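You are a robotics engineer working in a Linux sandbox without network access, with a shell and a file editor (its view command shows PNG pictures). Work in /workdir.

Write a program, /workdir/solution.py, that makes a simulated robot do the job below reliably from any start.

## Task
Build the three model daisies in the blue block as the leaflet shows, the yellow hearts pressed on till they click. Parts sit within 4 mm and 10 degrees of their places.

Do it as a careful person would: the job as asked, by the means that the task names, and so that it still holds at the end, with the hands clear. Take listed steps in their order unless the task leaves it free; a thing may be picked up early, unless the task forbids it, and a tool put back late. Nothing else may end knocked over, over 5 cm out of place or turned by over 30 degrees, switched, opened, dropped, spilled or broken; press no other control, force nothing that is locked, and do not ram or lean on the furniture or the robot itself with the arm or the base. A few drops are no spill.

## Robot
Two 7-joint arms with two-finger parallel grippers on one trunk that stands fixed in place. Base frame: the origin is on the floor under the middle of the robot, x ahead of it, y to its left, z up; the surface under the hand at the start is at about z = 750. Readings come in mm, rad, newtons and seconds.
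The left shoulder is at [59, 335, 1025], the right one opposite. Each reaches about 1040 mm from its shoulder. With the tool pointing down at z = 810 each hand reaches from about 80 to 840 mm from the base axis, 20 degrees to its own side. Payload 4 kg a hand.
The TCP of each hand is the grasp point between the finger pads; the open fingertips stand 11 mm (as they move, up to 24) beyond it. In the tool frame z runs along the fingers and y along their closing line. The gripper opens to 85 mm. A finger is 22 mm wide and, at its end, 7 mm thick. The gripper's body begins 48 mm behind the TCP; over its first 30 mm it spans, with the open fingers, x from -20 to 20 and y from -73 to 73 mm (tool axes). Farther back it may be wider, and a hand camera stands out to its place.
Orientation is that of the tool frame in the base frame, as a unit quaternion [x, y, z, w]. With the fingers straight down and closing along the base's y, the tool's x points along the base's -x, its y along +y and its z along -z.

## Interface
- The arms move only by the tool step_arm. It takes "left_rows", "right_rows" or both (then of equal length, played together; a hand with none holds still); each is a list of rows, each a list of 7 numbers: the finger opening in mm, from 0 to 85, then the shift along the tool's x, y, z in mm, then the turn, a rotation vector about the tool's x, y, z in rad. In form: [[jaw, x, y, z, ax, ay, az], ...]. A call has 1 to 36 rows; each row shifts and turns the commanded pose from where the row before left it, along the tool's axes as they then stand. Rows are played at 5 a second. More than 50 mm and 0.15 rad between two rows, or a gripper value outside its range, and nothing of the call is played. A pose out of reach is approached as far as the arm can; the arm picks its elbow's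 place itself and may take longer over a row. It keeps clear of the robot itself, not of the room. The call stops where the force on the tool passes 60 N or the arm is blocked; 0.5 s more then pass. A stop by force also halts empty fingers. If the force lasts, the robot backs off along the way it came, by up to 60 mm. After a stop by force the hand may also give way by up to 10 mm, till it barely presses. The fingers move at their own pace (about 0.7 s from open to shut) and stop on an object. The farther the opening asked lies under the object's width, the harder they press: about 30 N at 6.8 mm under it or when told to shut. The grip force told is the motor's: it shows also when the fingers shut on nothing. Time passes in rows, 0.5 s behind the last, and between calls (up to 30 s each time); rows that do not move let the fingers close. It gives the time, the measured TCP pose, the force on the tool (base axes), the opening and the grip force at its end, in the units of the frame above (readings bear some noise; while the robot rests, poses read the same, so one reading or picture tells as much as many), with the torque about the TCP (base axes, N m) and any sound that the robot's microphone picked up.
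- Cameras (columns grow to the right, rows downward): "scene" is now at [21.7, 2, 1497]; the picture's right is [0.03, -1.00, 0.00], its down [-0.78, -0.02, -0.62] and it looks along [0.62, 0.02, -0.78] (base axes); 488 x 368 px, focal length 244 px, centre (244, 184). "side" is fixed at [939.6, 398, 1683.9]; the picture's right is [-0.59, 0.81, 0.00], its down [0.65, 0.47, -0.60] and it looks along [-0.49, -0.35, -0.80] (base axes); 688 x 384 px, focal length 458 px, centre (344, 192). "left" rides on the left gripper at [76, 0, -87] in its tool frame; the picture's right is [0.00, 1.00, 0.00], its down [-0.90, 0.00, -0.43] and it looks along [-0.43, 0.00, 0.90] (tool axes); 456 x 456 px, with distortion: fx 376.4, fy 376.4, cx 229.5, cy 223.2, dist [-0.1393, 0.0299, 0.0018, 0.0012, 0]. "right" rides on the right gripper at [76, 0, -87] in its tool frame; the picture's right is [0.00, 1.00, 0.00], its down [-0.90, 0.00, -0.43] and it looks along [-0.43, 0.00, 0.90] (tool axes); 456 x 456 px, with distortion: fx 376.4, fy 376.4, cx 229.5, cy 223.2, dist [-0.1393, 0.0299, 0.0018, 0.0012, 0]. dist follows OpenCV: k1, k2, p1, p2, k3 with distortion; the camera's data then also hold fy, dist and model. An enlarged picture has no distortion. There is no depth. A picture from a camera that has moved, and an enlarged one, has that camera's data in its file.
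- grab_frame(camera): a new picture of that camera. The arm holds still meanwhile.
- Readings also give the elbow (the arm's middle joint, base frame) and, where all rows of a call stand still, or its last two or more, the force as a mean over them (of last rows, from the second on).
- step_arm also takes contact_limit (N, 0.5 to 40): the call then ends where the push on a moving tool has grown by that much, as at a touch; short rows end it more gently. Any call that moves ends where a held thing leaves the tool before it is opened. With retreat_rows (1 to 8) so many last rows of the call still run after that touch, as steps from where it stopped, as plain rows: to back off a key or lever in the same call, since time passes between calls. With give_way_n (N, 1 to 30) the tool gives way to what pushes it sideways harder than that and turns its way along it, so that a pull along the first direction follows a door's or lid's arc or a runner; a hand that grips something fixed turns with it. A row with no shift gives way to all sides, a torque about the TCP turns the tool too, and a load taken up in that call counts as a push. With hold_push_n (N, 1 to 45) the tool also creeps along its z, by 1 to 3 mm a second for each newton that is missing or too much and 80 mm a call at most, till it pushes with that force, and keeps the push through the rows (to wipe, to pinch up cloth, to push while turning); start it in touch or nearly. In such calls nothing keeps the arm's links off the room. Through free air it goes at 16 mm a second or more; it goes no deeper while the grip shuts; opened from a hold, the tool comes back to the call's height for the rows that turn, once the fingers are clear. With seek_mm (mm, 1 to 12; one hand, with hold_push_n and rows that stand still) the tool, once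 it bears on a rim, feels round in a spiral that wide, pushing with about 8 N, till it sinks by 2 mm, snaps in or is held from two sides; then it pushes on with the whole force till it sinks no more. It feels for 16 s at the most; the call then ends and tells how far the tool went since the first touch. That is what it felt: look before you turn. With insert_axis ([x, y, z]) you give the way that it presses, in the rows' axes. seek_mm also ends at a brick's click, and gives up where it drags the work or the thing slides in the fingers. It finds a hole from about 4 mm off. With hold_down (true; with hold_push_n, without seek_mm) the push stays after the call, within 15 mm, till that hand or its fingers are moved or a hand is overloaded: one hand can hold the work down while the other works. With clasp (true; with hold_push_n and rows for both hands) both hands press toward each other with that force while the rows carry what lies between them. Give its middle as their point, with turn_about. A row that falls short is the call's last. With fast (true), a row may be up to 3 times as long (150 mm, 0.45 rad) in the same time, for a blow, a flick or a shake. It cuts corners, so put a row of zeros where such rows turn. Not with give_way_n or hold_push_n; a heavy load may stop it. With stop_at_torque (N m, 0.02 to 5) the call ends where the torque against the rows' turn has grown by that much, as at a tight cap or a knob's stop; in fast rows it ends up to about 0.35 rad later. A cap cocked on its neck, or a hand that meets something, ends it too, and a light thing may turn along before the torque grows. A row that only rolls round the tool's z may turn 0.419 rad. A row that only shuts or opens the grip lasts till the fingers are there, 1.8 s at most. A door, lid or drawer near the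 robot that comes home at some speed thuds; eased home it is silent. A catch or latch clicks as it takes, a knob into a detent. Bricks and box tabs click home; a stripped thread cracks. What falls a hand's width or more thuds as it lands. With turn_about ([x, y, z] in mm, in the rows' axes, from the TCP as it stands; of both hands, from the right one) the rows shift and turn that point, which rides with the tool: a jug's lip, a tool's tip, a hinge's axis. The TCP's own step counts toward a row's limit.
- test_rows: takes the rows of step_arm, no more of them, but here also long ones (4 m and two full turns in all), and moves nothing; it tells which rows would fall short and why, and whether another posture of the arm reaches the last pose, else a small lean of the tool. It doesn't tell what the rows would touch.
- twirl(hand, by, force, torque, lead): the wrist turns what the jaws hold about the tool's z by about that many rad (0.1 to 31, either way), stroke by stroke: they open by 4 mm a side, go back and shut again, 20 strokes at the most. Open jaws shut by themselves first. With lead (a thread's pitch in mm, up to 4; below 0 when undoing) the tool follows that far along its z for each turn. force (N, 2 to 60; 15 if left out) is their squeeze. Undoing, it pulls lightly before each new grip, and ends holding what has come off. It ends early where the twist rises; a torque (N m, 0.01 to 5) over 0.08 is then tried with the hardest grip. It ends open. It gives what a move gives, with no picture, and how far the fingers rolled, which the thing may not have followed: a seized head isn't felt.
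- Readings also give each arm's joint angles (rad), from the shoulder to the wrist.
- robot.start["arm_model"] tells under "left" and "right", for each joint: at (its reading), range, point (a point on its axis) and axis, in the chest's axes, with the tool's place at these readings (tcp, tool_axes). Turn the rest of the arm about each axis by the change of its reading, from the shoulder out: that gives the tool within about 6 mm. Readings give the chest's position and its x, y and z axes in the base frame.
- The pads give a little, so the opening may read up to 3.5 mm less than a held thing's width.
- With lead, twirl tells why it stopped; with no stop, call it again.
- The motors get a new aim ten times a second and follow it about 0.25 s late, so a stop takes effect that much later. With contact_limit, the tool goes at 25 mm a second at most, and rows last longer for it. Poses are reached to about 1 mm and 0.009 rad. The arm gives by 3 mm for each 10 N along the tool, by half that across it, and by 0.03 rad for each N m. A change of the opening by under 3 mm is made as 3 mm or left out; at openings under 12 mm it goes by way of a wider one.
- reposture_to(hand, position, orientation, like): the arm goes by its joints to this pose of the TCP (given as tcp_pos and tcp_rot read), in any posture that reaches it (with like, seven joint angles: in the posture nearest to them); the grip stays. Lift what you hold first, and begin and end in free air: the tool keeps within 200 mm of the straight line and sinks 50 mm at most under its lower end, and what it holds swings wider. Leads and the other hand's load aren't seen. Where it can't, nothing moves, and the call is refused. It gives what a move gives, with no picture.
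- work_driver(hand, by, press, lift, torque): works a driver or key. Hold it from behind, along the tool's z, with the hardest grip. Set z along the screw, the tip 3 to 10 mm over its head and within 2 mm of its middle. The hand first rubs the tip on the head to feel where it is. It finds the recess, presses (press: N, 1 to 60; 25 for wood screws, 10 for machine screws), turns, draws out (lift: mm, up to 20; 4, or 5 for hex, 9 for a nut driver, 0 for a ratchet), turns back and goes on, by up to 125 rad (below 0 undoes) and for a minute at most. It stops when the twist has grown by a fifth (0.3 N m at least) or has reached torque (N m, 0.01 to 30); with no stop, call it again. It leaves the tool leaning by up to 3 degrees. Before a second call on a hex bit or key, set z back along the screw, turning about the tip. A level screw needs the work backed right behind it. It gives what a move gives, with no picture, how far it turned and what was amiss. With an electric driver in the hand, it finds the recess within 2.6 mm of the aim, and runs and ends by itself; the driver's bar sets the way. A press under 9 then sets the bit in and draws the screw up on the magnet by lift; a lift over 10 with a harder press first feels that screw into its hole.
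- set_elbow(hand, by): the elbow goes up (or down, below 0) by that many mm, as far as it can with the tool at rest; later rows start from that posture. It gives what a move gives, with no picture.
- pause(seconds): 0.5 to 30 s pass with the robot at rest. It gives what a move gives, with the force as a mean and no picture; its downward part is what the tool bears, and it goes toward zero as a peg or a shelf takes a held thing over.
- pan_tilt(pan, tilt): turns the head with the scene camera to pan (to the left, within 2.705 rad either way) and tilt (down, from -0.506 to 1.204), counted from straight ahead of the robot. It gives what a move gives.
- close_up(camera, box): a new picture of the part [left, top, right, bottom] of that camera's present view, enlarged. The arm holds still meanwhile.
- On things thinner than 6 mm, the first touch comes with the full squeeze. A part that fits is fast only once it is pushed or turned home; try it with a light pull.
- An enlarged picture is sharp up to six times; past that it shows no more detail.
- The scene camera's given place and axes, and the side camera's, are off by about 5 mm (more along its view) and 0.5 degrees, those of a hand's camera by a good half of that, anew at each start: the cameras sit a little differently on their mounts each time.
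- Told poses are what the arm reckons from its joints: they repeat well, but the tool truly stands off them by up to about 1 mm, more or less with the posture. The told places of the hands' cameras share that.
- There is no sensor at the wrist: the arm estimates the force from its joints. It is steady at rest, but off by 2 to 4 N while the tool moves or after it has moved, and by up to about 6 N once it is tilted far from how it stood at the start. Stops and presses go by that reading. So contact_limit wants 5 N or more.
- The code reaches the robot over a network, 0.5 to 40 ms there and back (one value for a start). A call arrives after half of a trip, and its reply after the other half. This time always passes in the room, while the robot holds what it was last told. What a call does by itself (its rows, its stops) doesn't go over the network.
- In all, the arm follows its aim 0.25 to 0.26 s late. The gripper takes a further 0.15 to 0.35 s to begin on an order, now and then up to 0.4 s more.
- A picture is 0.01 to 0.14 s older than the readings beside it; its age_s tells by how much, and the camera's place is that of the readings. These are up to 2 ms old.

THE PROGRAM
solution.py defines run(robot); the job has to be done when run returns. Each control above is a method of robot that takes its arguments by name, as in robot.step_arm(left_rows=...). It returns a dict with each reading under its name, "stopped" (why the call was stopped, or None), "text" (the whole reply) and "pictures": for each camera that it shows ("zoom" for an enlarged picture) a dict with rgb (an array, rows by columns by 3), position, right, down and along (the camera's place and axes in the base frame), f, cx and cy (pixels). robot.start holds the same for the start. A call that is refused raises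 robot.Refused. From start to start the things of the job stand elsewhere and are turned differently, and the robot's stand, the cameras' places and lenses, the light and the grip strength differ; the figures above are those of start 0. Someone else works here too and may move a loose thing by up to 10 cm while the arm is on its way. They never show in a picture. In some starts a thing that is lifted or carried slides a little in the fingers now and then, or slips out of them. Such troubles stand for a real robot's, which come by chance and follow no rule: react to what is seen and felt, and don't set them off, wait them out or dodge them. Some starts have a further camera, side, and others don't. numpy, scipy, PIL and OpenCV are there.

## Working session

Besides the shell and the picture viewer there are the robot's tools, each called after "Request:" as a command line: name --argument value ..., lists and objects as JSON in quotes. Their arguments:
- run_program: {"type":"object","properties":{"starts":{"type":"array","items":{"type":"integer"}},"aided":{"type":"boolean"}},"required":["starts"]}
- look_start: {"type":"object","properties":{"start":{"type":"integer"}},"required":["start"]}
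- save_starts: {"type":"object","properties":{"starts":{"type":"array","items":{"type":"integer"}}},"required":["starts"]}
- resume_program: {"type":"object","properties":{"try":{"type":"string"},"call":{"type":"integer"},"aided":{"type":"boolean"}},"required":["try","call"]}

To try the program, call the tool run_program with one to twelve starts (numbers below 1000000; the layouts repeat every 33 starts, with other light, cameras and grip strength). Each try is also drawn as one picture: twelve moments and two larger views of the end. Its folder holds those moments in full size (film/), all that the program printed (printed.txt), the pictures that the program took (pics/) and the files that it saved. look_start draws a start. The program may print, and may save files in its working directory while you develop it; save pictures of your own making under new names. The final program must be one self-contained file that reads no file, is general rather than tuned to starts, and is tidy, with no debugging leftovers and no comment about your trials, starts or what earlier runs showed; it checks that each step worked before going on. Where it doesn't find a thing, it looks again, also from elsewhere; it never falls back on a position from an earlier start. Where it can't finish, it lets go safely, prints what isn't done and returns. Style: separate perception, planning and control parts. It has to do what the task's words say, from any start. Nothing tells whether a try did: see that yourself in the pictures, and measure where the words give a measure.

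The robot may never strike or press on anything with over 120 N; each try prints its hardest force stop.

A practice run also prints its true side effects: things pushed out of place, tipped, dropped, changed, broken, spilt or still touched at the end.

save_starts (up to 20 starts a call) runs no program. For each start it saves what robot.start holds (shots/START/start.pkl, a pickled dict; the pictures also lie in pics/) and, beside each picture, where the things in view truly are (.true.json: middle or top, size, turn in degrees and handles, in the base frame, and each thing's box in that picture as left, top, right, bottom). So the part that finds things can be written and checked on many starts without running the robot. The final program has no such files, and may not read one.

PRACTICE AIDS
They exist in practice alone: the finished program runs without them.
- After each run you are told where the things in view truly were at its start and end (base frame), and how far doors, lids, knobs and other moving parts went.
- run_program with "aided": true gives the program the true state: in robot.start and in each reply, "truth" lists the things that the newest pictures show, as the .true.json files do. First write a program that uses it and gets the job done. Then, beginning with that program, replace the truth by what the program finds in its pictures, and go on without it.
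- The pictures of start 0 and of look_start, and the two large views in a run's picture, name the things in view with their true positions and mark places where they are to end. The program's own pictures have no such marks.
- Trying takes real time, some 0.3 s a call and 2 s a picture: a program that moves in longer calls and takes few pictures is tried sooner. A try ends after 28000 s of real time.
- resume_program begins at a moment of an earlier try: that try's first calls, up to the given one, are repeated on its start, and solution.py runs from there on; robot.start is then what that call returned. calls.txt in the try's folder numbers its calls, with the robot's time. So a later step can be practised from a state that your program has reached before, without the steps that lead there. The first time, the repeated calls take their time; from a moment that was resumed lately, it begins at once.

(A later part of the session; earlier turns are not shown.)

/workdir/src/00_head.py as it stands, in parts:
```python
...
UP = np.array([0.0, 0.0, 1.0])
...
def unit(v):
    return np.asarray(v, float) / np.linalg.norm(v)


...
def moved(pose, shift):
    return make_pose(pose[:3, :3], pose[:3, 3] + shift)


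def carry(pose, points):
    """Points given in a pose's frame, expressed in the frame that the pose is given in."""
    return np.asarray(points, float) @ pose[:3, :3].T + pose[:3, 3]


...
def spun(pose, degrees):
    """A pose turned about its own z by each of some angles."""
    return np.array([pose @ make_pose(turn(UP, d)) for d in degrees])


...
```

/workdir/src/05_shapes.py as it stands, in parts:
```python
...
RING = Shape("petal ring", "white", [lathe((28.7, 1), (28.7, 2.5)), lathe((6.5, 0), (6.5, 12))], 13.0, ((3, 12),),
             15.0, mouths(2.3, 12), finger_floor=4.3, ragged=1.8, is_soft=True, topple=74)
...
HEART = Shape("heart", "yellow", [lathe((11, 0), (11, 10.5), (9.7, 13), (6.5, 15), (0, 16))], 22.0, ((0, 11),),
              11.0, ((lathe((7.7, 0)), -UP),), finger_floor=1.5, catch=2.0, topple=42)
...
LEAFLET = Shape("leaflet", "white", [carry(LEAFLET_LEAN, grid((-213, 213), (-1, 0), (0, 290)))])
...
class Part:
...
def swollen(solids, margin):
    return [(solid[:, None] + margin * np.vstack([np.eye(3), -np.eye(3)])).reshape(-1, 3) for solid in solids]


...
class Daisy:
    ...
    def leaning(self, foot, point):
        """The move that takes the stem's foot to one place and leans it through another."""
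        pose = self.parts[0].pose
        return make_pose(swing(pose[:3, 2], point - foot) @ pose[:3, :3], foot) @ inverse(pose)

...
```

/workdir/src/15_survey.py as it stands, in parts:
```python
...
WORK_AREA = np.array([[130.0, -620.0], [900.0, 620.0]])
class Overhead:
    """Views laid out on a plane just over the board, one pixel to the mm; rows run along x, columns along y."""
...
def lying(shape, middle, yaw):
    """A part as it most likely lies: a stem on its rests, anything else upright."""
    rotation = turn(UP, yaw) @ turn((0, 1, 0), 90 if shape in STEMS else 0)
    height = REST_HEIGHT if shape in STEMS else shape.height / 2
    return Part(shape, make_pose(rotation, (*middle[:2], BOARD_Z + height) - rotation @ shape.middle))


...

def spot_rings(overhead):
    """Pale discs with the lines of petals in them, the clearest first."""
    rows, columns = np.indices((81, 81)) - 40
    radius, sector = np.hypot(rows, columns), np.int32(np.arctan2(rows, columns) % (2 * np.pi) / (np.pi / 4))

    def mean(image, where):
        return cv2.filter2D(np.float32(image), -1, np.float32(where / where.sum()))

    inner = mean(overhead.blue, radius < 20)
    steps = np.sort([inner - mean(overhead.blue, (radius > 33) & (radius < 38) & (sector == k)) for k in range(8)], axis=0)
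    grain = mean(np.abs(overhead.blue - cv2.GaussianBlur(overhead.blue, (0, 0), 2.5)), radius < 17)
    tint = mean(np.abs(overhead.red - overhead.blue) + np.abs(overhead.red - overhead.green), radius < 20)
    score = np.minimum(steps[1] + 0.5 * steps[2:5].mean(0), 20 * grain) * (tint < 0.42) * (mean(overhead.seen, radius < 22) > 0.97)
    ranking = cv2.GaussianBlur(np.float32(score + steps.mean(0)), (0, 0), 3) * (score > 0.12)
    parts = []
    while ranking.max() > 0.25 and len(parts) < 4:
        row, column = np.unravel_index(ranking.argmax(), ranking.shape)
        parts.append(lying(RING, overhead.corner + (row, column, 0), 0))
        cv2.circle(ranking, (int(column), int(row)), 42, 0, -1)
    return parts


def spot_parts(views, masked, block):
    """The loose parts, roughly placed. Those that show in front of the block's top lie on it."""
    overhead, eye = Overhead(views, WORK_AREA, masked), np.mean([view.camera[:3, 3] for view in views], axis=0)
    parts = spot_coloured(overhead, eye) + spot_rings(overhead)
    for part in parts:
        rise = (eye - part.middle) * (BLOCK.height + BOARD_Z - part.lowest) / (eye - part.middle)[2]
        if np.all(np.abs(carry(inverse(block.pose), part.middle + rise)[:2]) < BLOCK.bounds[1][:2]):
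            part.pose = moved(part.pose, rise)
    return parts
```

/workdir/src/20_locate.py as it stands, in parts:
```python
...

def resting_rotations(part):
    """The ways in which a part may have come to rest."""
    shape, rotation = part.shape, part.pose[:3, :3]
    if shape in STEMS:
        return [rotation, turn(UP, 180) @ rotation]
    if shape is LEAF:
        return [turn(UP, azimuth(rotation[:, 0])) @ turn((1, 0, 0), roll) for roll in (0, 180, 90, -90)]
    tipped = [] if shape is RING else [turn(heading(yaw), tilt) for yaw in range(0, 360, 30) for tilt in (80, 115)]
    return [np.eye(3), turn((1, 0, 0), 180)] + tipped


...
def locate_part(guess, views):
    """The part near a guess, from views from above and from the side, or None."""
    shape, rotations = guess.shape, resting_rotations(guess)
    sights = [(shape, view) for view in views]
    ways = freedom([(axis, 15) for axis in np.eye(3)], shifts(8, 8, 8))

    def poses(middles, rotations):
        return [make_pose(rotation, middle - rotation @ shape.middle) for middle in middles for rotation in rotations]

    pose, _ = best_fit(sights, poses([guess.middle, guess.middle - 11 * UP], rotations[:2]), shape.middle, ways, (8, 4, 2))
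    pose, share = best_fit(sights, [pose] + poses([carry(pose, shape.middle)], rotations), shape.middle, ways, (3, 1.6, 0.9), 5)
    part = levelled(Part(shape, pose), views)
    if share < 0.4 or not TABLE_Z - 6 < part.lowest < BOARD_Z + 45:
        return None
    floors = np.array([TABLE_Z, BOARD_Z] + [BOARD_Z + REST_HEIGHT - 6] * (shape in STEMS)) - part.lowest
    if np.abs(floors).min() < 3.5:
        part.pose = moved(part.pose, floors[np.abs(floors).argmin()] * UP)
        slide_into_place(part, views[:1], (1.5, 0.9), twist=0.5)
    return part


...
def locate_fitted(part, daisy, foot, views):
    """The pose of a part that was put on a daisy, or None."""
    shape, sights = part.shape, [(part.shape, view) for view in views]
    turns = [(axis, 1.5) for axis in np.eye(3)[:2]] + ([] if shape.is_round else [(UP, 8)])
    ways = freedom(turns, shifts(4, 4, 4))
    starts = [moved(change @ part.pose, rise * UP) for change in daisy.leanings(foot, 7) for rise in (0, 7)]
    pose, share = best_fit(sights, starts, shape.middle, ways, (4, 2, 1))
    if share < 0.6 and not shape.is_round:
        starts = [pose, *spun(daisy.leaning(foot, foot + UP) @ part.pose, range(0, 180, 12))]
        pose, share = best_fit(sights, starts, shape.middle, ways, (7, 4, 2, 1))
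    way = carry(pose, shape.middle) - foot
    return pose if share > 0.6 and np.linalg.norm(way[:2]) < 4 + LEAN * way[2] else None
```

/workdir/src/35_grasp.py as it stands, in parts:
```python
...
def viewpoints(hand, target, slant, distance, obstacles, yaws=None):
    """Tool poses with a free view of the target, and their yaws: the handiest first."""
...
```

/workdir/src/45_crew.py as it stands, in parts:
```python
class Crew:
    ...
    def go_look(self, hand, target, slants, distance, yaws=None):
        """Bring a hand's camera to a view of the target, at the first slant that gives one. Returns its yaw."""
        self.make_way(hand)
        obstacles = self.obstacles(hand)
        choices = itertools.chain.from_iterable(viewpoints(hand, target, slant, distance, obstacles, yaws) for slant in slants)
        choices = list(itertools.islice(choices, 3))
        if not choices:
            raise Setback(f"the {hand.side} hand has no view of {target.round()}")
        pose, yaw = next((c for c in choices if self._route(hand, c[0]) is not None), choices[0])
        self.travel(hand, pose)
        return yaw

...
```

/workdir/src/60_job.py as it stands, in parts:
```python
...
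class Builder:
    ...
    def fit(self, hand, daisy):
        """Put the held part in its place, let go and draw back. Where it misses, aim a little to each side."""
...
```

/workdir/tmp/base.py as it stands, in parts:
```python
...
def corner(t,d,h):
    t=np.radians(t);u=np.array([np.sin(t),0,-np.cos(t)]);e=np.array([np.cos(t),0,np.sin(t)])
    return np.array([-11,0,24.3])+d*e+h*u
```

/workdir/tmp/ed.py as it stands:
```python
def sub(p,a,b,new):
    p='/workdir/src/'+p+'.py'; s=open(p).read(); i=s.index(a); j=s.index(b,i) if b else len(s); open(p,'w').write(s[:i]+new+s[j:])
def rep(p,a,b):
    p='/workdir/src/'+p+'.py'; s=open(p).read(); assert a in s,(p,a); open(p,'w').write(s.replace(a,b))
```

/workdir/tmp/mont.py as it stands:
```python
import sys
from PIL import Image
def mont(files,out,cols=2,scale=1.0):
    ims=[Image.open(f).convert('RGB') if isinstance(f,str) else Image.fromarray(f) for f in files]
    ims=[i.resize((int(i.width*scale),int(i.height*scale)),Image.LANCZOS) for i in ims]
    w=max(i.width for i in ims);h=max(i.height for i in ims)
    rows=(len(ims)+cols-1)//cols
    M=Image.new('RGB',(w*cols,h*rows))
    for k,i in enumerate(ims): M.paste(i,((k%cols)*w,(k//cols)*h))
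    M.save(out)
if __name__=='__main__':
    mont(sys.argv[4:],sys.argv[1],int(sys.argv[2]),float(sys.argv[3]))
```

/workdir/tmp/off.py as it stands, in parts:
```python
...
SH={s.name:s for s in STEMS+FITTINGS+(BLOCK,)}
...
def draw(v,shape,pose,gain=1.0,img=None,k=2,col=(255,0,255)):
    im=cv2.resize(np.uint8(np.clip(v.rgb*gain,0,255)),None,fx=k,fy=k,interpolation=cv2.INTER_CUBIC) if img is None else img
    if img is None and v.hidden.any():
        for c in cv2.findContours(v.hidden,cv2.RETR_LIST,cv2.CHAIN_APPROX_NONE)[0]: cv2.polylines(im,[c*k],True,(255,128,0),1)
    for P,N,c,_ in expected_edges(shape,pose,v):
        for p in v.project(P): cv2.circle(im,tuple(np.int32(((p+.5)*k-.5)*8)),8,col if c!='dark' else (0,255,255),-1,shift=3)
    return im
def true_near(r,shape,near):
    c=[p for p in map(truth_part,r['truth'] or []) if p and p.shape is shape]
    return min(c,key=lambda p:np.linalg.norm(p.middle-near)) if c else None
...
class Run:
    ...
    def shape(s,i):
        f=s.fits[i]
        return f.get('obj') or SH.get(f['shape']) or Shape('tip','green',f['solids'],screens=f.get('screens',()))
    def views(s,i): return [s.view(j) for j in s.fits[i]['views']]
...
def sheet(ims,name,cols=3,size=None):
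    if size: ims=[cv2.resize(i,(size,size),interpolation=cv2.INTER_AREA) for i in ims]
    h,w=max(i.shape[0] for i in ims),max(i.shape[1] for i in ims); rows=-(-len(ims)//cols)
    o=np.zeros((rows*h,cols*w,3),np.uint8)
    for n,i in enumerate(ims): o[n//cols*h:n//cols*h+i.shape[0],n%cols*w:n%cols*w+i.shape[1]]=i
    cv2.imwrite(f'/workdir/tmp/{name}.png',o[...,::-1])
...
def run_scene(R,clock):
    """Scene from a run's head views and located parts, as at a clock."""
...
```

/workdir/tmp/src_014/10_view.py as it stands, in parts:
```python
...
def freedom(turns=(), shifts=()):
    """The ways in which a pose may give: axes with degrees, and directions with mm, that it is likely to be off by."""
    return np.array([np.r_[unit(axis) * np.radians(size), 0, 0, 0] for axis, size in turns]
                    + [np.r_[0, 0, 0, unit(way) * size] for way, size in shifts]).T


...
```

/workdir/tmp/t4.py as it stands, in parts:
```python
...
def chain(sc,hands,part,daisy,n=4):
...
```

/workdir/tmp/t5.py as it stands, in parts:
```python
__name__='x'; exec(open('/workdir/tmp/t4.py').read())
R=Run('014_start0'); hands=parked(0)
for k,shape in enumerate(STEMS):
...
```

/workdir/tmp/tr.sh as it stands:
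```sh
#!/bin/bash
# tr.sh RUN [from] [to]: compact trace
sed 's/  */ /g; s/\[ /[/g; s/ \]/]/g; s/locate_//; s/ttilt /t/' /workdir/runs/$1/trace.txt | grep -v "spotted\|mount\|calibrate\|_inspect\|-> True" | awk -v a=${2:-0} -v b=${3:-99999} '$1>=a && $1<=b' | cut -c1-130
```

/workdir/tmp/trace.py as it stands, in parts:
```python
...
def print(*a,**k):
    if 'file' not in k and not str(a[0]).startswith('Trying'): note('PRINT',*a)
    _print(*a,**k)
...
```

Request:
run_program --starts '[16,4,6,9,14,3]' --aided true

```text
start 16: the program ran to its end; ended at 1096 s after 556 calls; force stops 0; side effects: none; picture: runs/023_start16/film.png
truly, at the start (base frame, mm): stoneware flower block middle [545.0, -80.0, 779.0], turned -90.0 degrees; short daisy stem middle [354.0, -113.0, 778.0], turned 0.0 degrees; daisy leaf pair middle [314.0, 233.0, 769.0], turned 50.0 degrees; daisy calyx middle [448.0, 265.0, 768.0], turned 164.0 degrees; daisy petal ring middle [362.0, -291.0, 768.0], turned -113.0 degrees; tall daisy stem middle [444.0, -78.0, 778.0], turned 0.0 degrees; daisy leaf pair middle [316.0, 41.0, 769.0], turned -59.0 degrees; daisy calyx middle [360.0, 307.0, 755.0], turned 132.0 degrees; daisy petal ring middle [460.0, -265.0, 768.0], turned -90.0 degrees; medium daisy stem middle [399.0, -96.0, 778.0], turned 0.0 degrees; daisy leaf pair middle [571.0, 258.0, 769.0], turned 152.0 degrees; daisy calyx middle [514.0, 154.0, 768.0], turned -177.0 degrees; daisy petal ring middle [595.0, -381.0, 768.0], turned 34.0 degrees; daisy heart middle [384.0, -403.0, 770.0], turned -54.0 degrees; daisy heart middle [355.0, -215.0, 770.0], turned 116.0 degrees; daisy heart middle [498.0, -364.0, 770.0], turned 149.0 degrees
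truly, at the end (base frame, mm): stoneware flower block middle [545.0, -80.0, 779.0], turned -90.0 degrees; short daisy stem middle [545.0, 1.0, 839.0], turned 31.0 degrees; daisy leaf pair middle [545.0, -79.0, 905.0], turned 93.0 degrees; daisy calyx middle [545.0, -160.0, 924.0], turned -79.0 degrees; daisy petal ring middle [545.0, -160.0, 935.0], turned -6.0 degrees; tall daisy stem middle [545.0, -79.0, 874.0], turned 20.0 degrees; daisy leaf pair middle [545.0, 1.0, 835.0], turned 91.0 degrees; daisy calyx middle [545.0, -79.0, 959.0], turned 0.0 degrees; daisy petal ring middle [545.0, 0.0, 900.0], turned -105.0 degrees; medium daisy stem middle [545.0, -160.0, 856.0], turned 15.0 degrees; daisy leaf pair middle [545.0, -160.0, 870.0], turned 90.0 degrees; daisy calyx middle [545.0, 0.0, 889.0], turned -74.0 degrees; daisy petal ring middle [545.0, -79.0, 970.0], turned 109.0 degrees; daisy heart middle [545.0, -79.0, 976.0], turned -9.0 degrees; daisy heart middle [545.0, 1.0, 906.0], turned 171.0 degrees; daisy heart middle [545.0, -160.0, 941.0], turned -53.0 degrees
All three daisies are built.

start 4: the program ran to its end; ended at 1293 s after 665 calls; force stops 0; side effects: none; picture: runs/023_start4/film.png
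truly, at the start (base frame, mm): stoneware flower block middle [545.0, -80.0, 779.0], turned -90.0 degrees; short daisy stem middle [354.0, -113.0, 778.0], turned 0.0 degrees; daisy leaf pair middle [586.0, 135.0, 769.0], turned 118.0 degrees; daisy calyx middle [421.0, 281.0, 755.0], turned -155.0 degrees; daisy petal ring middle [376.0, -356.0, 768.0], turned -178.0 degrees; tall daisy stem middle [444.0, -78.0, 778.0], turned 0.0 degrees; daisy leaf pair middle [427.0, 103.0, 769.0], turned -70.0 degrees; daisy calyx middle [329.0, 262.0, 768.0], turned -120.0 degrees; daisy petal ring middle [463.0, -437.0, 766.0], turned -98.0 degrees; medium daisy stem middle [399.0, -96.0, 778.0], turned 0.0 degrees; daisy leaf pair middle [326.0, 29.0, 769.0], turned 145.0 degrees; daisy calyx middle [543.0, 243.0, 768.0], turned -59.0 degrees; daisy petal ring middle [609.0, -347.0, 768.0], turned -55.0 degrees; daisy heart middle [306.0, -216.0, 770.0], turned 79.0 degrees; daisy heart middle [379.0, -467.0, 758.0], turned -49.0 degrees; daisy heart middle [402.0, -297.0, 770.0], turned -29.0 degrees
truly, at the end (base frame, mm): stoneware flower block middle [545.0, -80.0, 779.0], turned -90.0 degrees; short daisy stem middle [545.0, 1.0, 839.0], turned 31.0 degrees; daisy leaf pair middle [545.0, -160.0, 870.0], turned -116.0 degrees; daisy calyx middle [545.0, -160.0, 924.0], turned 118.0 degrees; daisy petal ring middle [545.0, -160.0, 935.0], turned -73.0 degrees; tall daisy stem middle [545.0, -80.0, 874.0], turned 15.0 degrees; daisy leaf pair middle [544.0, 1.0, 835.0], turned 91.0 degrees; daisy calyx middle [545.0, -79.0, 959.0], turned 107.0 degrees; daisy petal ring middle [545.0, -79.0, 970.0], turned 53.0 degrees; medium daisy stem middle [545.0, -160.0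, 856.0], turned 0.0 degrees; daisy leaf pair middle [545.0, -80.0, 905.0], turned 90.0 degrees; daisy calyx middle [545.0, 0.0, 889.0], turned 144.0 degrees; daisy petal ring middle [545.0, 0.0, 900.0], turned -129.0 degrees; daisy heart middle [545.0, -80.0, 976.0], turned 141.0 degrees; daisy heart middle [546.0, -160.0, 941.0], turned -173.0 degrees; daisy heart middle [545.0, 1.0, 906.0], turned 20.0 degrees
Trying again: there is no way to take the heart
Trying again: there is no way to take the heart
All three daisies are built.

start 6: the program ran to its end; ended at 1253 s after 624 calls; force stops 0; side effects: none; picture: runs/023_start6/film.png
truly, at the start (base frame, mm): stoneware flower block middle [495.0, 70.0, 779.0], turned -90.0 degrees; short daisy stem middle [304.0, 37.0, 778.0], turned 0.0 degrees; daisy leaf pair middle [524.0, 372.0, 769.0], turned 67.0 degrees; daisy calyx middle [447.0, 359.0, 768.0], turned 34.0 degrees; daisy petal ring middle [390.0, -193.0, 768.0], turned 9.0 degrees; tall daisy stem middle [394.0, 72.0, 778.0], turned 0.0 degrees; daisy leaf pair middle [283.0, 277.0, 769.0], turned 5.0 degrees; daisy calyx middle [386.0, 388.0, 768.0], turned -35.0 degrees; daisy petal ring middle [410.0, -115.0, 768.0], turned -90.0 degrees; medium daisy stem middle [349.0, 54.0, 778.0], turned 0.0 degrees; daisy leaf pair middle [300.0, 171.0, 769.0], turned -169.0 degrees; daisy calyx middle [416.0, 490.0, 755.0], turned -130.0 degrees; daisy petal ring middle [528.0, -201.0, 768.0], turned 21.0 degrees; daisy heart middle [289.0, -173.0, 770.0], turned -90.0 degrees; daisy heart middle [468.0, -270.0, 770.0], turned 179.0 degrees; daisy heart middle [280.0, -324.0, 760.0], turned 11.0 degrees
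truly, at the end (base frame, mm): stoneware flower block middle [495.0, 70.0, 779.0], turned -90.0 degrees; short daisy stem middle [495.0, 150.0, 839.0], turned 104.0 degrees; daisy leaf pair middle [495.0, 70.0, 905.0], turned 90.0 degrees; daisy calyx middle [495.0, 150.0, 889.0], turned -57.0 degrees; daisy petal ring middle [495.0, 69.0, 970.0], turned 123.0 degrees; tall daisy stem middle [495.0, 70.0, 874.0], turned 30.0 degrees; daisy leaf pair middle [495.0, -9.0, 870.0], turned -86.0 degrees; daisy calyx middle [495.0, -9.0, 924.0], turned 162.0 degrees; daisy petal ring middle [495.0, 150.0, 900.0], turned 142.0 degrees; medium daisy stem middle [495.0, -9.0, 856.0], turned 64.0 degrees; daisy leaf pair middle [494.0, 151.0, 835.0], turned -90.0 degrees; daisy calyx middle [495.0, 70.0, 959.0], turned 112.0 degrees; daisy petal ring middle [495.0, -9.0, 935.0], turned 112.0 degrees; daisy heart middle [495.0, 150.0, 906.0], turned -43.0 degrees; daisy heart middle [495.0, -9.0, 941.0], turned 162.0 degrees; daisy heart middle [495.0, 70.0, 976.0], turned -142.0 degrees
Trying again: the leaf pair isn't where it was
Trying again: the right hand stopped in row 4 (right hand): the held thing left the tool; the commanded pose is now the measured one
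All three daisies are built.

start 9: the program ran to its end; ended at 1140 s after 563 calls; force stops 0; side effects: none; picture: runs/023_start9/film.png
truly, at the start (base frame, mm): stoneware flower block middle [495.0, -80.0, 779.0], turned -90.0 degrees; short daisy stem middle [304.0, -114.0, 778.0], turned 0.0 degrees; daisy leaf pair middle [439.0, 158.0, 769.0], turned -29.0 degrees; daisy calyx middle [580.0, 164.0, 768.0], turned 158.0 degrees; daisy petal ring middle [290.0, -257.0, 768.0], turned 35.0 degrees; tall daisy stem middle [394.0, -78.0, 778.0], turned 0.0 degrees; daisy leaf pair middle [443.0, 258.0, 769.0], turned -75.0 degrees; daisy calyx middle [238.0, 51.0, 758.0], turned -108.0 degrees; daisy petal ring middle [388.0, -235.0, 768.0], turned -170.0 degrees; medium daisy stem middle [349.0, -96.0, 778.0], turned 0.0 degrees; daisy leaf pair middle [502.0, 166.0, 769.0], turned 90.0 degrees; daisy calyx middle [375.0, 67.0, 768.0], turned -117.0 degrees; daisy petal ring middle [499.0, -408.0, 768.0], turned 163.0 degrees; daisy heart middle [420.0, -305.0, 770.0], turned -29.0 degrees; daisy heart middle [435.0, -372.0, 770.0], turned -88.0 degrees; daisy heart middle [468.0, -321.0, 770.0], turned 84.0 degrees
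truly, at the end (base frame, mm): stoneware flower block middle [495.0, -80.0, 779.0], turned -90.0 degrees; short daisy stem middle [495.0, 0.0, 839.0], turned 31.0 degrees; daisy leaf pair middle [495.0, 0.0, 835.0], turned 90.0 degrees; daisy calyx middle [495.0, -160.0, 924.0], turned -98.0 degrees; daisy petal ring middle [495.0, -160.0, 935.0], turned -177.0 degrees; tall daisy stem middle [495.0, -80.0, 874.0], turned -19.0 degrees; daisy leaf pair middle [495.0, -80.0, 905.0], turned -105.0 degrees; daisy calyx middle [495.0, -80.0, 959.0], turned 74.0 degrees; daisy petal ring middle [495.0, 0.0, 900.0], turned 54.0 degrees; medium daisy stem middle [495.0, -160.0, 856.0], turned 15.0 degrees; daisy leaf pair middle [495.0, -160.0, 870.0], turned 90.0 degrees; daisy calyx middle [495.0, 0.0, 889.0], turned 118.0 degrees; daisy petal ring middle [495.0, -79.0, 970.0], turned 164.0 degrees; daisy heart middle [495.0, 0.0, 906.0], turned -119.0 degrees; daisy heart middle [495.0, -80.0, 976.0], turned -89.0 degrees; daisy heart middle [495.0, -160.0, 941.0], turned 69.0 degrees
All three daisies are built.

start 14: the program ran to its end; ended at 1149 s after 592 calls; force stops 0; side effects: none; picture: runs/023_start14/film.png
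truly, at the start (base frame, mm): stoneware flower block middle [645.0, 20.0, 779.0], turned -90.0 degrees; short daisy stem middle [454.0, -13.0, 778.0], turned 0.0 degrees; daisy leaf pair middle [439.0, 359.0, 769.0], turned -131.0 degrees; daisy calyx middle [718.0, 255.0, 768.0], turned 102.0 degrees; daisy petal ring middle [524.0, -154.0, 768.0], turned -175.0 degrees; tall daisy stem middle [544.0, 22.0, 778.0], turned 0.0 degrees; daisy leaf pair middle [584.0, 291.0, 769.0], turned 173.0 degrees; daisy calyx middle [458.0, 236.0, 768.0], turned 4.0 degrees; daisy petal ring middle [618.0, -314.0, 768.0], turned 123.0 degrees; medium daisy stem middle [499.0, 4.0, 778.0], turned 0.0 degrees; daisy leaf pair middle [420.0, 128.0, 769.0], turned -48.0 degrees; daisy calyx middle [501.0, 211.0, 768.0], turned 168.0 degrees; daisy petal ring middle [666.0, -157.0, 768.0], turned -114.0 degrees; daisy heart middle [460.0, -279.0, 770.0], turned -163.0 degrees; daisy heart middle [540.0, -321.0, 770.0], turned 113.0 degrees; daisy heart middle [406.0, -138.0, 770.0], turned 60.0 degrees
truly, at the end (base frame, mm): stoneware flower block middle [645.0, 20.0, 779.0], turned -90.0 degrees; short daisy stem middle [645.0, 100.0, 839.0], turned 30.0 degrees; daisy leaf pair middle [645.0, 20.0, 905.0], turned -89.0 degrees; daisy calyx middle [646.0, -59.0, 924.0], turned 157.0 degrees; daisy petal ring middle [644.0, 100.0, 900.0], turned 66.0 degrees; tall daisy stem middle [645.0, 20.0, 874.0], turned 31.0 degrees; daisy leaf pair middle [646.0, -60.0, 870.0], turned -91.0 degrees; daisy calyx middle [645.0, 20.0, 959.0], turned -1.0 degrees; daisy petal ring middle [645.0, -59.0, 935.0], turned 157.0 degrees; medium daisy stem middle [645.0, -60.0, 856.0],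 turned -48.0 degrees; daisy leaf pair middle [644.0, 100.0, 835.0], turned 91.0 degrees; daisy calyx middle [644.0, 100.0, 889.0], turned 57.0 degrees; daisy petal ring middle [645.0, 20.0, 970.0], turned 158.0 degrees; daisy heart middle [645.0, -59.0, 941.0], turned -40.0 degrees; daisy heart middle [645.0, 20.0, 976.0], turned 122.0 degrees; daisy heart middle [645.0, 100.0, 906.0], turned -41.0 degrees
Trying again: the fingers missed the petal ring
All three daisies are built.

start 3: the program ran to its end; ended at 1310 s after 658 calls; force stops 0; side effects: none; picture: runs/023_start3/film.png
truly, at the start (base frame, mm): stoneware flower block middle [589.0, 55.0, 779.0], turned -105.0 degrees; short daisy stem middle [404.0, 36.0, 778.0], turned 0.0 degrees; daisy leaf pair middle [473.0, 441.0, 763.0], turned -49.0 degrees; daisy calyx middle [451.0, 263.0, 768.0], turned -117.0 degrees; daisy petal ring middle [467.0, -90.0, 768.0], turned -173.0 degrees; tall daisy stem middle [494.0, 72.0, 778.0], turned 0.0 degrees; daisy leaf pair middle [366.0, 343.0, 769.0], turned -114.0 degrees; daisy calyx middle [639.0, 238.0, 768.0], turned -34.0 degrees; daisy petal ring middle [498.0, -260.0, 768.0], turned -123.0 degrees; medium daisy stem middle [449.0, 54.0, 778.0], turned 0.0 degrees; daisy leaf pair middle [522.0, 224.0, 769.0], turned 35.0 degrees; daisy calyx middle [638.0, 362.0, 768.0], turned -93.0 degrees; daisy petal ring middle [647.0, -235.0, 768.0], turned 34.0 degrees; daisy heart middle [565.0, -161.0, 770.0], turned -95.0 degrees; daisy heart middle [371.0, -262.0, 770.0], turned -99.0 degrees; daisy heart middle [573.0, -260.0, 770.0], turned -138.0 degrees
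truly, at the end (base frame, mm): stoneware flower block middle [589.0, 55.0, 779.0], turned -105.0 degrees; short daisy stem middle [610.0, 133.0, 839.0], turned 31.0 degrees; daisy leaf pair middle [589.0, 55.0, 905.0], turned 74.0 degrees; daisy calyx middle [568.0, -22.0, 924.0], turned -133.0 degrees; daisy petal ring middle [610.0, 133.0, 900.0], turned 62.0 degrees; tall daisy stem middle [589.0, 55.0, 874.0], turned -16.0 degrees; daisy leaf pair middle [569.0, -22.0, 870.0], turned -105.0 degrees; daisy calyx middle [610.0, 133.0, 889.0], turned -5.0 degrees; daisy petal ring middle [589.0, 55.0, 970.0], turned -15.0 degrees; medium daisy stem middle [568.0, -23.0, 856.0], turned 13.0 degrees; daisy leaf pair middle [610.0, 133.0, 835.0], turned 76.0 degrees; daisy calyx middle [589.0, 55.0, 959.0], turned -42.0 degrees; daisy petal ring middle [568.0, -22.0, 935.0], turned 114.0 degrees; daisy heart middle [589.0, 55.0, 976.0], turned -88.0 degrees; daisy heart middle [568.0, -22.0, 941.0], turned -67.0 degrees; daisy heart middle [610.0, 133.0, 906.0], turned -126.0 degrees
Trying again: the petal ring isn't in the left hand
Trying again: there is no way to take the heart
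All three daisies are built.
```

```bash
cd /workdir; grep -A14 -m1 "true_up" runs/023_start4/trace.txt | sed 's/  */ /g' | cut -c1-130; for s in 16 4 6 9 14 3; do echo == $s; grep -B1 "SETBACK\|TEXT\|PARK\|raise_el" runs/023_start$s/trace.txt | grep "SETBACK\|TEXT\|PARK\|raise_el" | grep -v "snap" | sed 's/  */ /g; s/stopped (\(left\|right\) hand): //; s/; the commanded.*//' | cut -c1-100 | awk '$1<1000' ; done
```

```text
1167.5 true_up short #617
1167.5 SETBACK the left hand has no view of [544. 1. 835.]
1167.5 SETBACK the left hand has no view of [544. 1. 835.]
1172.2 SETBACK the right hand has no view of [544. 1. 835.]
1172.2 SETBACK the right hand has no view of [544. 1. 835.]
1188.0 locate_fitted s 0.91 d [-0.7 0.5 -1.4] turn 2.9 tilt 1.9 | err [-0.5 -0.5 -0.9] ttilt 0 [110]
1188.0 -> True
1188.0 true_up tall #623
1188.0 SETBACK the left hand has no view of [540. -77. 905.]
1188.0 SETBACK the left hand has no view of [540. -77. 905.]
1193.0 SETBACK the right hand has no view of [540. -77. 905.]
1193.0 SETBACK the right hand has no view of [540. -77. 905.]
1207.3 locate_fitted s 0.92 d [-1.8 1.3 -2.2] turn 1.5 tilt 2.7 | err [-1.4 1.2 -1.8] ttilt 2 [111]
1207.3 grip heart@[536.5 -75.8 976.4] right cost 3.2 tilt 33 38.00 
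1212.9 relocate s 0.99 d [ 1.5 -0.5 0. ] turn 0.0 tilt 1.9 | err [-0. 0.7 0.4] ttilt 2 [112]
== 16
 988.6 SETBACK the left hand has no view of [545. 1. 835.]
 988.6 SETBACK the left hand has no view of [545. 1. 835.]
 993.3 SETBACK the right hand has no view of [545. 1. 835.]
 993.3 SETBACK the right hand has no view of [545. 1. 835.]
== 4
 558.7 raise_elbow 
 851.8 TEXT ['stopped in row 3 (right hand): the held thing left the tool
 959.0 SETBACK there is no way to take the heart
== 6
 293.9 SETBACK the leaf pair isn't where it was
 544.0 TEXT ['stopped in row 4 (right hand): the held thing left the tool
 544.0 SETBACK the right hand stopped in row 4 (right hand): the held thing left the tool
 545.8 SETBACK the calyx isn't in the right hand
 596.3 SETBACK the left hand has no view of [498. -13. 870.]
 743.2 TEXT ['stopped in row 3 (right hand): the held thing left the tool
 800.2 TEXT ['stopped in row 18 (left hand): the held thing left the tool
== 9
 666.3 TEXT ['stopped in row 3 (right hand): the held thing left the tool
 682.6 TEXT ['stopped in row 11 (right hand): the held thing left the tool
 998.5 SETBACK the left hand has no view of [495. 0. 835.]
 998.5 SETBACK the left hand has no view of [495. 0. 835.]
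== 14
 621.9 SETBACK the fingers missed the petal ring
== 3
 654.2 TEXT ['stopped in row 1 (left hand): the held thing left the tool
 659.7 SETBACK the petal ring isn't in the left hand
 756.3 TEXT ['stopped in row 3 (left hand): the held thing left the tool
 868.5 SETBACK there is no way to take the heart
```

```bash
cd /workdir && tmp/tr.sh 023_start4 935 1075; echo; tmp/tr.sh 023_start3 625 662;  tmp/tr.sh 023_start3 850 905; echo; tmp/tr.sh 023_start14 605 650; grep -h "width 1[12]\." runs/023_*/trace.txt | awk '{printf "%s/%s ",$3,$4}'
```

```text
 945.2 fitted s 0.92 d [0.5 0.5 -1.7] turn 2.1 tilt 1.1 | err [0.2 -0. -1.2] t0 [91]
 959.0 part s 0.68 0.67 d [1.4 -1.1 -6.1] turn 171.2 tilt 171.1 | err [-1. 0.5 -6.1] t0 [92]
 959.0 deliver heart@[305. -215.5 763.9] medium #506
 959.0 SETBACK there is no way to take the heart
 959.0 recover 
 959.0 survey 
 975.9 part s 1.09 1.08 d [5. -1.1 -12.] turn 180.0 tilt 180.0 | err [0.6 3.2 0.] t180 [93]
 975.9 deliver heart@[379.6 -463.8 758.] medium #520
 975.9 pick heart@[379.6 -463.8 758.] right cost 18.4 tilt 147 
 991.0 relocate s 1.12 d [0.4 -3.2 0.] turn 0.0 tilt 180.0 | err [1. 0. 0.] t180 [94]
 997.0 width 20.6 24.9
 998.7 load s 1.07 d [-0.1 -0. 0.] turn 0.1 tilt 179.6 | err [1.4 -0.5 0.2] t180 [95]
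 998.7 set_down right 
1005.6 load s 1.09 d [-0. 0. 0.] turn 0.3 tilt 105.0 | err [-1.3 0.6 1.5] t106 [96]
1028.7 part s 0.47 0.62 d [1.8 2.2 0.] turn 30.0 tilt 90.0 | err [-0.3 -0.8 0.] t90 [97]
1028.7 deliver heart@[426.7 2.2 773.] medium #544
1028.7 pick heart@[426.7 2.2 773.] left cost 5.6 tilt 62 
1032.4 relocate s 0.94 d [-0.5 -0.4 0.] turn 0.0 tilt 90.0 | err [-0.8 -1.2 0.] t90 [98]
1038.3 width 20.6 24.6
1040.0 load s 0.93 d [-0.3 0.2 0.5] turn 0.1 tilt 90.2 | err [-0.6 -0.7 0.1] t90 [99]
1040.0 raise_elbow 
1041.9 PARK WITH LOAD
1057.5 load s 0.93 d [-0. 0. 0.] turn 0.0 tilt 1.6 | err [-0.2 -0.6 1.2] t2 [100]
1057.5 stem s 0.69 d [0.3 0.1 0.] turn 0.2 tilt 1.4 [101]
1064.3 TEXT ['heard: snap']
1064.3 feel TOUCH off [0.6 0.2 11.3] F [2.6 -1.1 1.9]

 631.3 part s 0.99 0.99 d [5.8 -0.5 -0.] turn 167.1 tilt 0.0 | err [-1.2 -1.5 -0.] t0 [62]
 631.3 deliver petal ring@[645.8 -236.5 768.] medium #332
 631.3 pick petal ring@[645.8 -236.5 768.] left cost 2.2 tilt 33 
 645.2 relocate s 1.02 d [1.3 1.2 0.] turn 0.0 tilt 0.0 | err [0.1 -0.3 -0.] t0 [63]
 650.8 width 11.8 2.1
 653.0 load s 0.45 d [0.1 0.6 0.] turn 0.3 tilt 0.1 | err [0.4 -0.7 0.3] t1 [64]
 654.2 TEXT ['stopped in row 1 (left hand): the held thing left the tool; the commanded pose is now the measured one']
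 657.9 load s 0.17 d [2.6 0.2 -0.1] turn 0.1 tilt 2.0 | err [-93.7 -153.1 62.2] t0 [65]
 659.7 SETBACK the petal ring isn't in the left hand
 659.7 recover 
 659.7 survey 
 852.8 fitted s 0.74 d [-0.5 1.5 -1.1] turn 1.1 tilt 1.9 | err [-0.4 -0.5 -0.7] t2 [84]
 868.5 part s 0.60 0.60 d [-0.6 0.8 -5.9] turn 173.1 tilt 167.6 | err [-0.8 -0.4 -5.9] t0 [85]
 868.5 deliver heart@[564.2 -161.4 764.1] short #462
 868.5 SETBACK there is no way to take the heart
 868.5 recover 
 868.5 survey 
 886.9 part s 0.69 0.67 d [1.6 2.1 1.5] turn 51.5 tilt 8.2 | err [0.4 0.6 1.5] t0 [86]
 886.9 deliver heart@[573.4 -259.4 771.5] short #475
 886.9 pick heart@[573.4 -259.4 771.5] left cost 2.6 tilt 33 
 902.8 relocate s 0.98 d [-0.5 -0.9 0.] turn 0.0 tilt 8.2 | err [-0.1 -0.2 1.5] t0 [87]

 605.2 part s 1.07 1.07 d [5.4 -0.7 0.] turn 71.2 tilt 0.0 | err [-0.6 0.3 0.] t0 [57]
 605.2 deliver petal ring@[665.4 -156.7 768.] short #313
 605.2 pick petal ring@[665.4 -156.7 768.] right cost 3.4 tilt 33 
 614.0 relocate s 1.06 d [0.2 -0.7 0.] turn 0.0 tilt 0.0 | err [-0.3 -0.4 0.] t0 [58]
 621.9 SETBACK the fingers missed the petal ring
 623.6 recover 
 623.6 survey 
 639.8 part s 1.03 1.02 d [3.6 -1.7 0.] turn 13.6 tilt 0.0 | err [-0.4 0.3 0.] t0 [59]
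 639.8 deliver petal ring@[523.6 -153.7 768.] short #337
 639.8 pick petal ring@[523.6 -153.7 768.] right cost 3.5 tilt 33 
 646.0 relocate s 1.03 d [-0. -0.5 0.] turn 0.0 tilt 0.0 | err [-0.5 -0.2 0.] t0 [60]
12.1/2.6 11.6/1.6 11.6/1.6 12.1/1.6 12.1/3.2 12.1/2.1 11.5/2.9 11.8/2.1 11.8/1.7 11.8/2.0 11.5/1.7 11.5/1.9 11.9/2.2 11.5/1.5 12.0/2.5 11.5/3.8 11.6/3.1 11.9/2.3 11.9/2.7 
```

```bash
cd /workdir && cat > tmp/t3.py <<'E'
exec(open('/workdir/tmp/off.py').read())
ims=[]
for name,i in (('023_start4',92),('023_start3',85),('023_start3',86),('023_start4',97)):
    R=Run(name); f=R.fits[i]
    for v in R.views(i): ims.append(draw(v,HEART,f['after'],1.0,k=1))
sheet(ims,'show',4,size=340)
for s in (16,4,6,9,14,3):
    R=Run(f'023_start{s}'); print(s,[(f['shape'][:3],round(float(f['shares'][-1]),2)) for f in R.fits if f['name']=='locate_part' and f['shares'][-1]<0.85])
E
python3 tmp/t3.py
```

```text
16 [('sho', 0.82), ('med', 0.73), ('tal', 0.75), ('pet', 0.33)]
4 [('sho', 0.8), ('med', 0.83), ('tal', 0.79), ('lea', 0.84), ('cal', 0.77), ('pet', 0.22), ('pet', 0.27), ('pet', 0.27), ('hea', 0.67), ('hea', 0.62), ('hea', 0.61), ('hea', 0.78)]
6 [('sho', 0.83), ('med', 0.76), ('tal', 0.72), ('cal', 0.8), ('hea', 0.85)]
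9 [('sho', 0.84), ('med', 0.83), ('tal', 0.8)]
14 [('sho', 0.84), ('med', 0.81), ('tal', 0.64), ('pet', 0.28), ('pet', 0.28)]
3 [('sho', 0.84), ('med', 0.83), ('tal', 0.81), ('hea', 0.6), ('hea', 0.67), ('hea', 0.78), ('hea', 0.72)]
```

View /workdir/tmp/show.png

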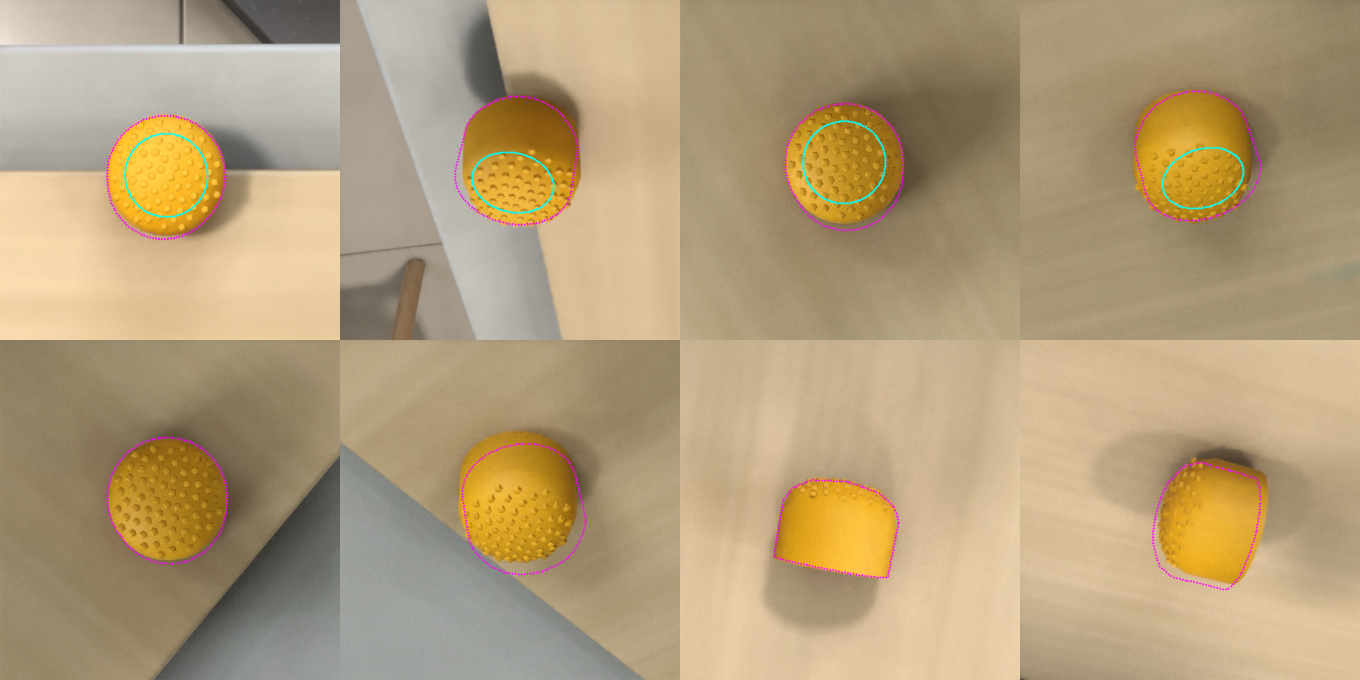

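```bash
cd /workdir && cat > tmp/e1.py <<'E'
exec(open('/workdir/tmp/ed.py').read())
rep('20_locate','''def resting_rotations(part):''','''def reconcile(part, views):
    """Shift the cameras of two views till their lines of sight to a part meet; the arm errs anew in each posture."""
    across = unit(np.cross(*(part.middle - view.camera[:3, 3] for view in views)))
    seen = [fit([(part.shape, view)], part.pose, part.middle, freedom((), [(way, 3) for way in view.camera[:3, :2].T]),
                (3, 1.6))[:3, 3] for view in views]
    skew = np.clip((seen[1] - seen[0]) @ across, -4.5, 4.5) * across
    for view, side in zip(views, (0.5, -0.5)):
        view.camera = moved(view.camera, side * skew)


def resting_rotations(part):''')
rep('20_locate','''    pose, _ = best_fit(sights, poses([guess.middle, guess.middle - 11 * UP], rotations[:2]), shape.middle, ways, (8, 4, 2))
    pose, share = best_fit(sights, [pose] + poses([carry(pose, shape.middle)], rotations), shape.middle, ways, (3, 1.6, 0.9), 5)
''','''    starts = poses([guess.middle, guess.middle - 11 * UP], rotations[:2])
    part = Part(shape, best_fit(sights, starts, shape.middle, ways, (8, 4, 2))[0])
    reconcile(part, views)
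    pose, share = best_fit(sights, [part.pose] + poses([part.middle], rotations), shape.middle, ways, (3, 1.6, 0.9), 5)
''')
sub('20_locate','''    pose, share = best_fit(sights, starts, shape.middle, ways, (4, 2, 1))''','''    way = carry(pose, shape.middle) - foot''','''    pose, share = best_fit(sights, starts, shape.middle, ways, (4, 2, 1))
    if share < 0.6 and not shape.is_round:
        starts = [pose, *spun(daisy.leaning(foot, foot + UP) @ part.pose, range(0, 180, 12))]
        pose, _ = best_fit(sights, starts, shape.middle, ways, (7, 4, 2, 1))
    reconcile(Part(shape, pose), views)
    pose, share = best_fit(sights, [pose], shape.middle, ways, (2, 1))
''')
rep('45_crew','''        choices = itertools.chain.from_iterable(viewpoints(hand, target, slant, distance, obstacles, yaws) for slant in slants)
        choices = list(itertools.islice(choices, 3))
''','''        choices = (choice for far, slant in itertools.product((1.0, 1.3), slants)
                   for choice in viewpoints(hand, target, slant, far * distance, obstacles, yaws))
        choices = list(itertools.islice(choices, 3))
''')
E
python3 tmp/e1.py; cat > tmp/t3.py <<'E'
exec(open('/workdir/tmp/off.py').read())
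ims=[]
for s in (4,3,6,14,16):
    R=Run(f'023_start{s}'); out=[]
    for i,f in enumerate(R.fits):
        if f['name']!='locate_part' or f['shares'][-1]>0.85: continue
        sh=SH[f['shape']]; vs=R.views(i)
        if f['after'] is None: ims.append(vs[0].rgb); out.append(f"NONE{f['before'][:3,3].round()}"); continue
        _b=best_fit; S=[]
        def best_fit(*a,**k): r=_b(*a,**k); S.append(r[1]); return r
        p=locate_part(Part(sh,f['before']),vs); best_fit=_b
        t=true_near(R.rec[f['views'][1]],sh,p.middle)
        out.append(f"{sh.name[:5]} {f['shares'][-1]:.2f}->{S[-1]:.2f} t{p.tilt:.0f}/{t.truth['tilt']} e{np.linalg.norm(carry(p.pose,sh.height/2*UP)-t.truth['centre']):.1f}")
    print(s,' | '.join(out))
sheet(ims,'show',6,size=200)
E
python3 tmp/t3.py
```

```text
4 short 0.80->0.87 t90/90 e2.0 | mediu 0.83->0.83 t90/90 e2.4 | tall  0.79->0.79 t90/90 e2.4 | leaf  0.84->1.04 t0/0 e0.3 | calyx 0.77->1.14 t0/0 e0.7 | NONE[277.  22. 762.] | NONE[ 275. -184.  762.] | NONE[ 276. -237.  762.] | heart 0.67->0.94 t0/0 e1.8 | heart 0.62->0.77 t90/90 e0.8 | heart 0.61->0.94 t0/0 e2.1 | heart 0.78->0.95 t0/0 e2.0
3 short 0.84->0.88 t90/90 e0.5 | mediu 0.83->0.83 t90/90 e1.0 | tall  0.81->0.80 t90/90 e1.5 | heart 0.60->0.95 t0/0 e0.6 | heart 0.67->0.94 t0/0 e0.2 | heart 0.78->0.95 t0/0 e1.4 | heart 0.72->0.95 t0/0 e1.0
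6 short 0.83->0.82 t90/90 e0.5 | mediu 0.76->0.81 t90/90 e0.5 | tall  0.72->0.73 t90/90 e1.3 | calyx 0.80->1.14 t0/0 e1.3 | heart 0.85->0.95 t0/0 e0.3
14 short 0.84->0.90 t90/90 e1.2 | mediu 0.81->0.81 t90/90 e1.2 | tall  0.64->0.71 t90/90 e1.4 | NONE[ 377. -156.  762.] | NONE[ 376. -105.  762.]
16 short 0.82->0.83 t90/90 e0.6 | mediu 0.73->0.73 t90/90 e1.3 | tall  0.75->0.75 t90/90 e0.8 | NONE[282.  38. 762.]
```

View /workdir/tmp/show.png

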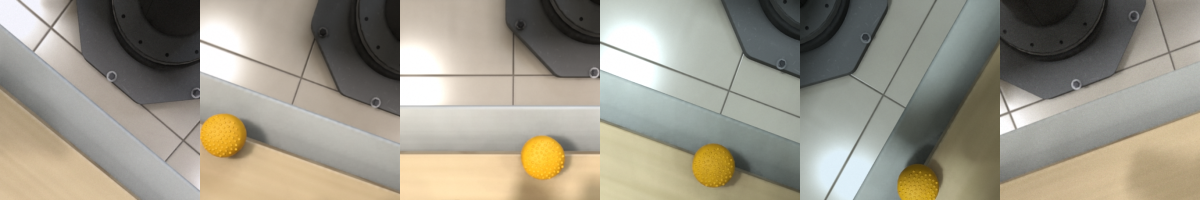

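```bash
cd /workdir && cat > tmp/t3.py <<'E'
exec(open('/workdir/tmp/off.py').read())
src=open('/workdir/src/15_survey.py').read(); a=src.index('def spot_rings'); b=src.index('def spot_parts')
exec(src[a:b].replace("parts.append(lying(RING, overhead.corner + (row, column, 0), 0))","parts.append((overhead.corner[:2]+(row,column),ranking.max(),steps[:,row,column],grain[row,column],tint[row,column]))"))
T=[];F=[]
for name in [f'023_start{s}' for s in (4,3,6,14,16,9)]+['014_start0']:
    R=Run(name); idx=[i for i,r in enumerate(R.rec) if r.get('head') and r['clock']<40]
    sc=run_scene(R,30); views=[R.view(i) for i in idx]
    masked=[carry(sc.leaflet.pose,s) for s in LEAFLET.solids]
    tr=[t['centre'][:2] for i in idx for t in R.rec[i]['truth'] if 'ring' in t['name']]
    for p,r,st,g,ti in spot_rings(Overhead(views,WORK_AREA,swollen(masked,8))):
        (T if min(np.linalg.norm(p-t) for t in tr)<25 else F).append(np.r_[r,st[[0,1,2,4,7]],g*20,ti])
print(np.array(T).min(0),np.array(T).max(0),len(T)); print(np.array(sorted(T,key=lambda r:r[0])[:5])); print(np.array(F))
E
python3 tmp/t3.py
```

```text
[0.61 0.12 0.15 0.18 0.32 0.38 0.59 0.03] [1.08 0.42 0.44 0.44 0.47 0.7  1.19 0.13] 21
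[[0.61 0.12 0.15 0.18 0.4  0.63 0.59 0.1 ]
 [0.69 0.19 0.22 0.22 0.39 0.7  0.7  0.05]
 [0.74 0.17 0.22 0.3  0.42 0.57 0.81 0.12]
 [0.78 0.31 0.31 0.32 0.32 0.41 0.93 0.07]
 [0.79 0.24 0.29 0.36 0.39 0.4  0.97 0.13]]
[[ 0.51  0.01  0.11  0.2   0.28  0.73  0.49  0.08]
 [ 1.04  0.17  0.17  0.19  0.99  1.41  2.66  0.35]
 [ 1.01  0.13  0.13  0.7   0.88  1.35  2.14  0.38]
 [ 0.81  0.12  0.21  0.34  0.41  1.06  0.63  0.1 ]
 [ 0.66  0.1   0.2   0.24  0.31  0.82  0.66  0.09]
 [ 0.47  0.09  0.09  0.25  0.28  0.46  0.98  0.12]
 [ 0.63 -0.    0.21  0.21  0.45  0.64  0.37  0.12]]
```

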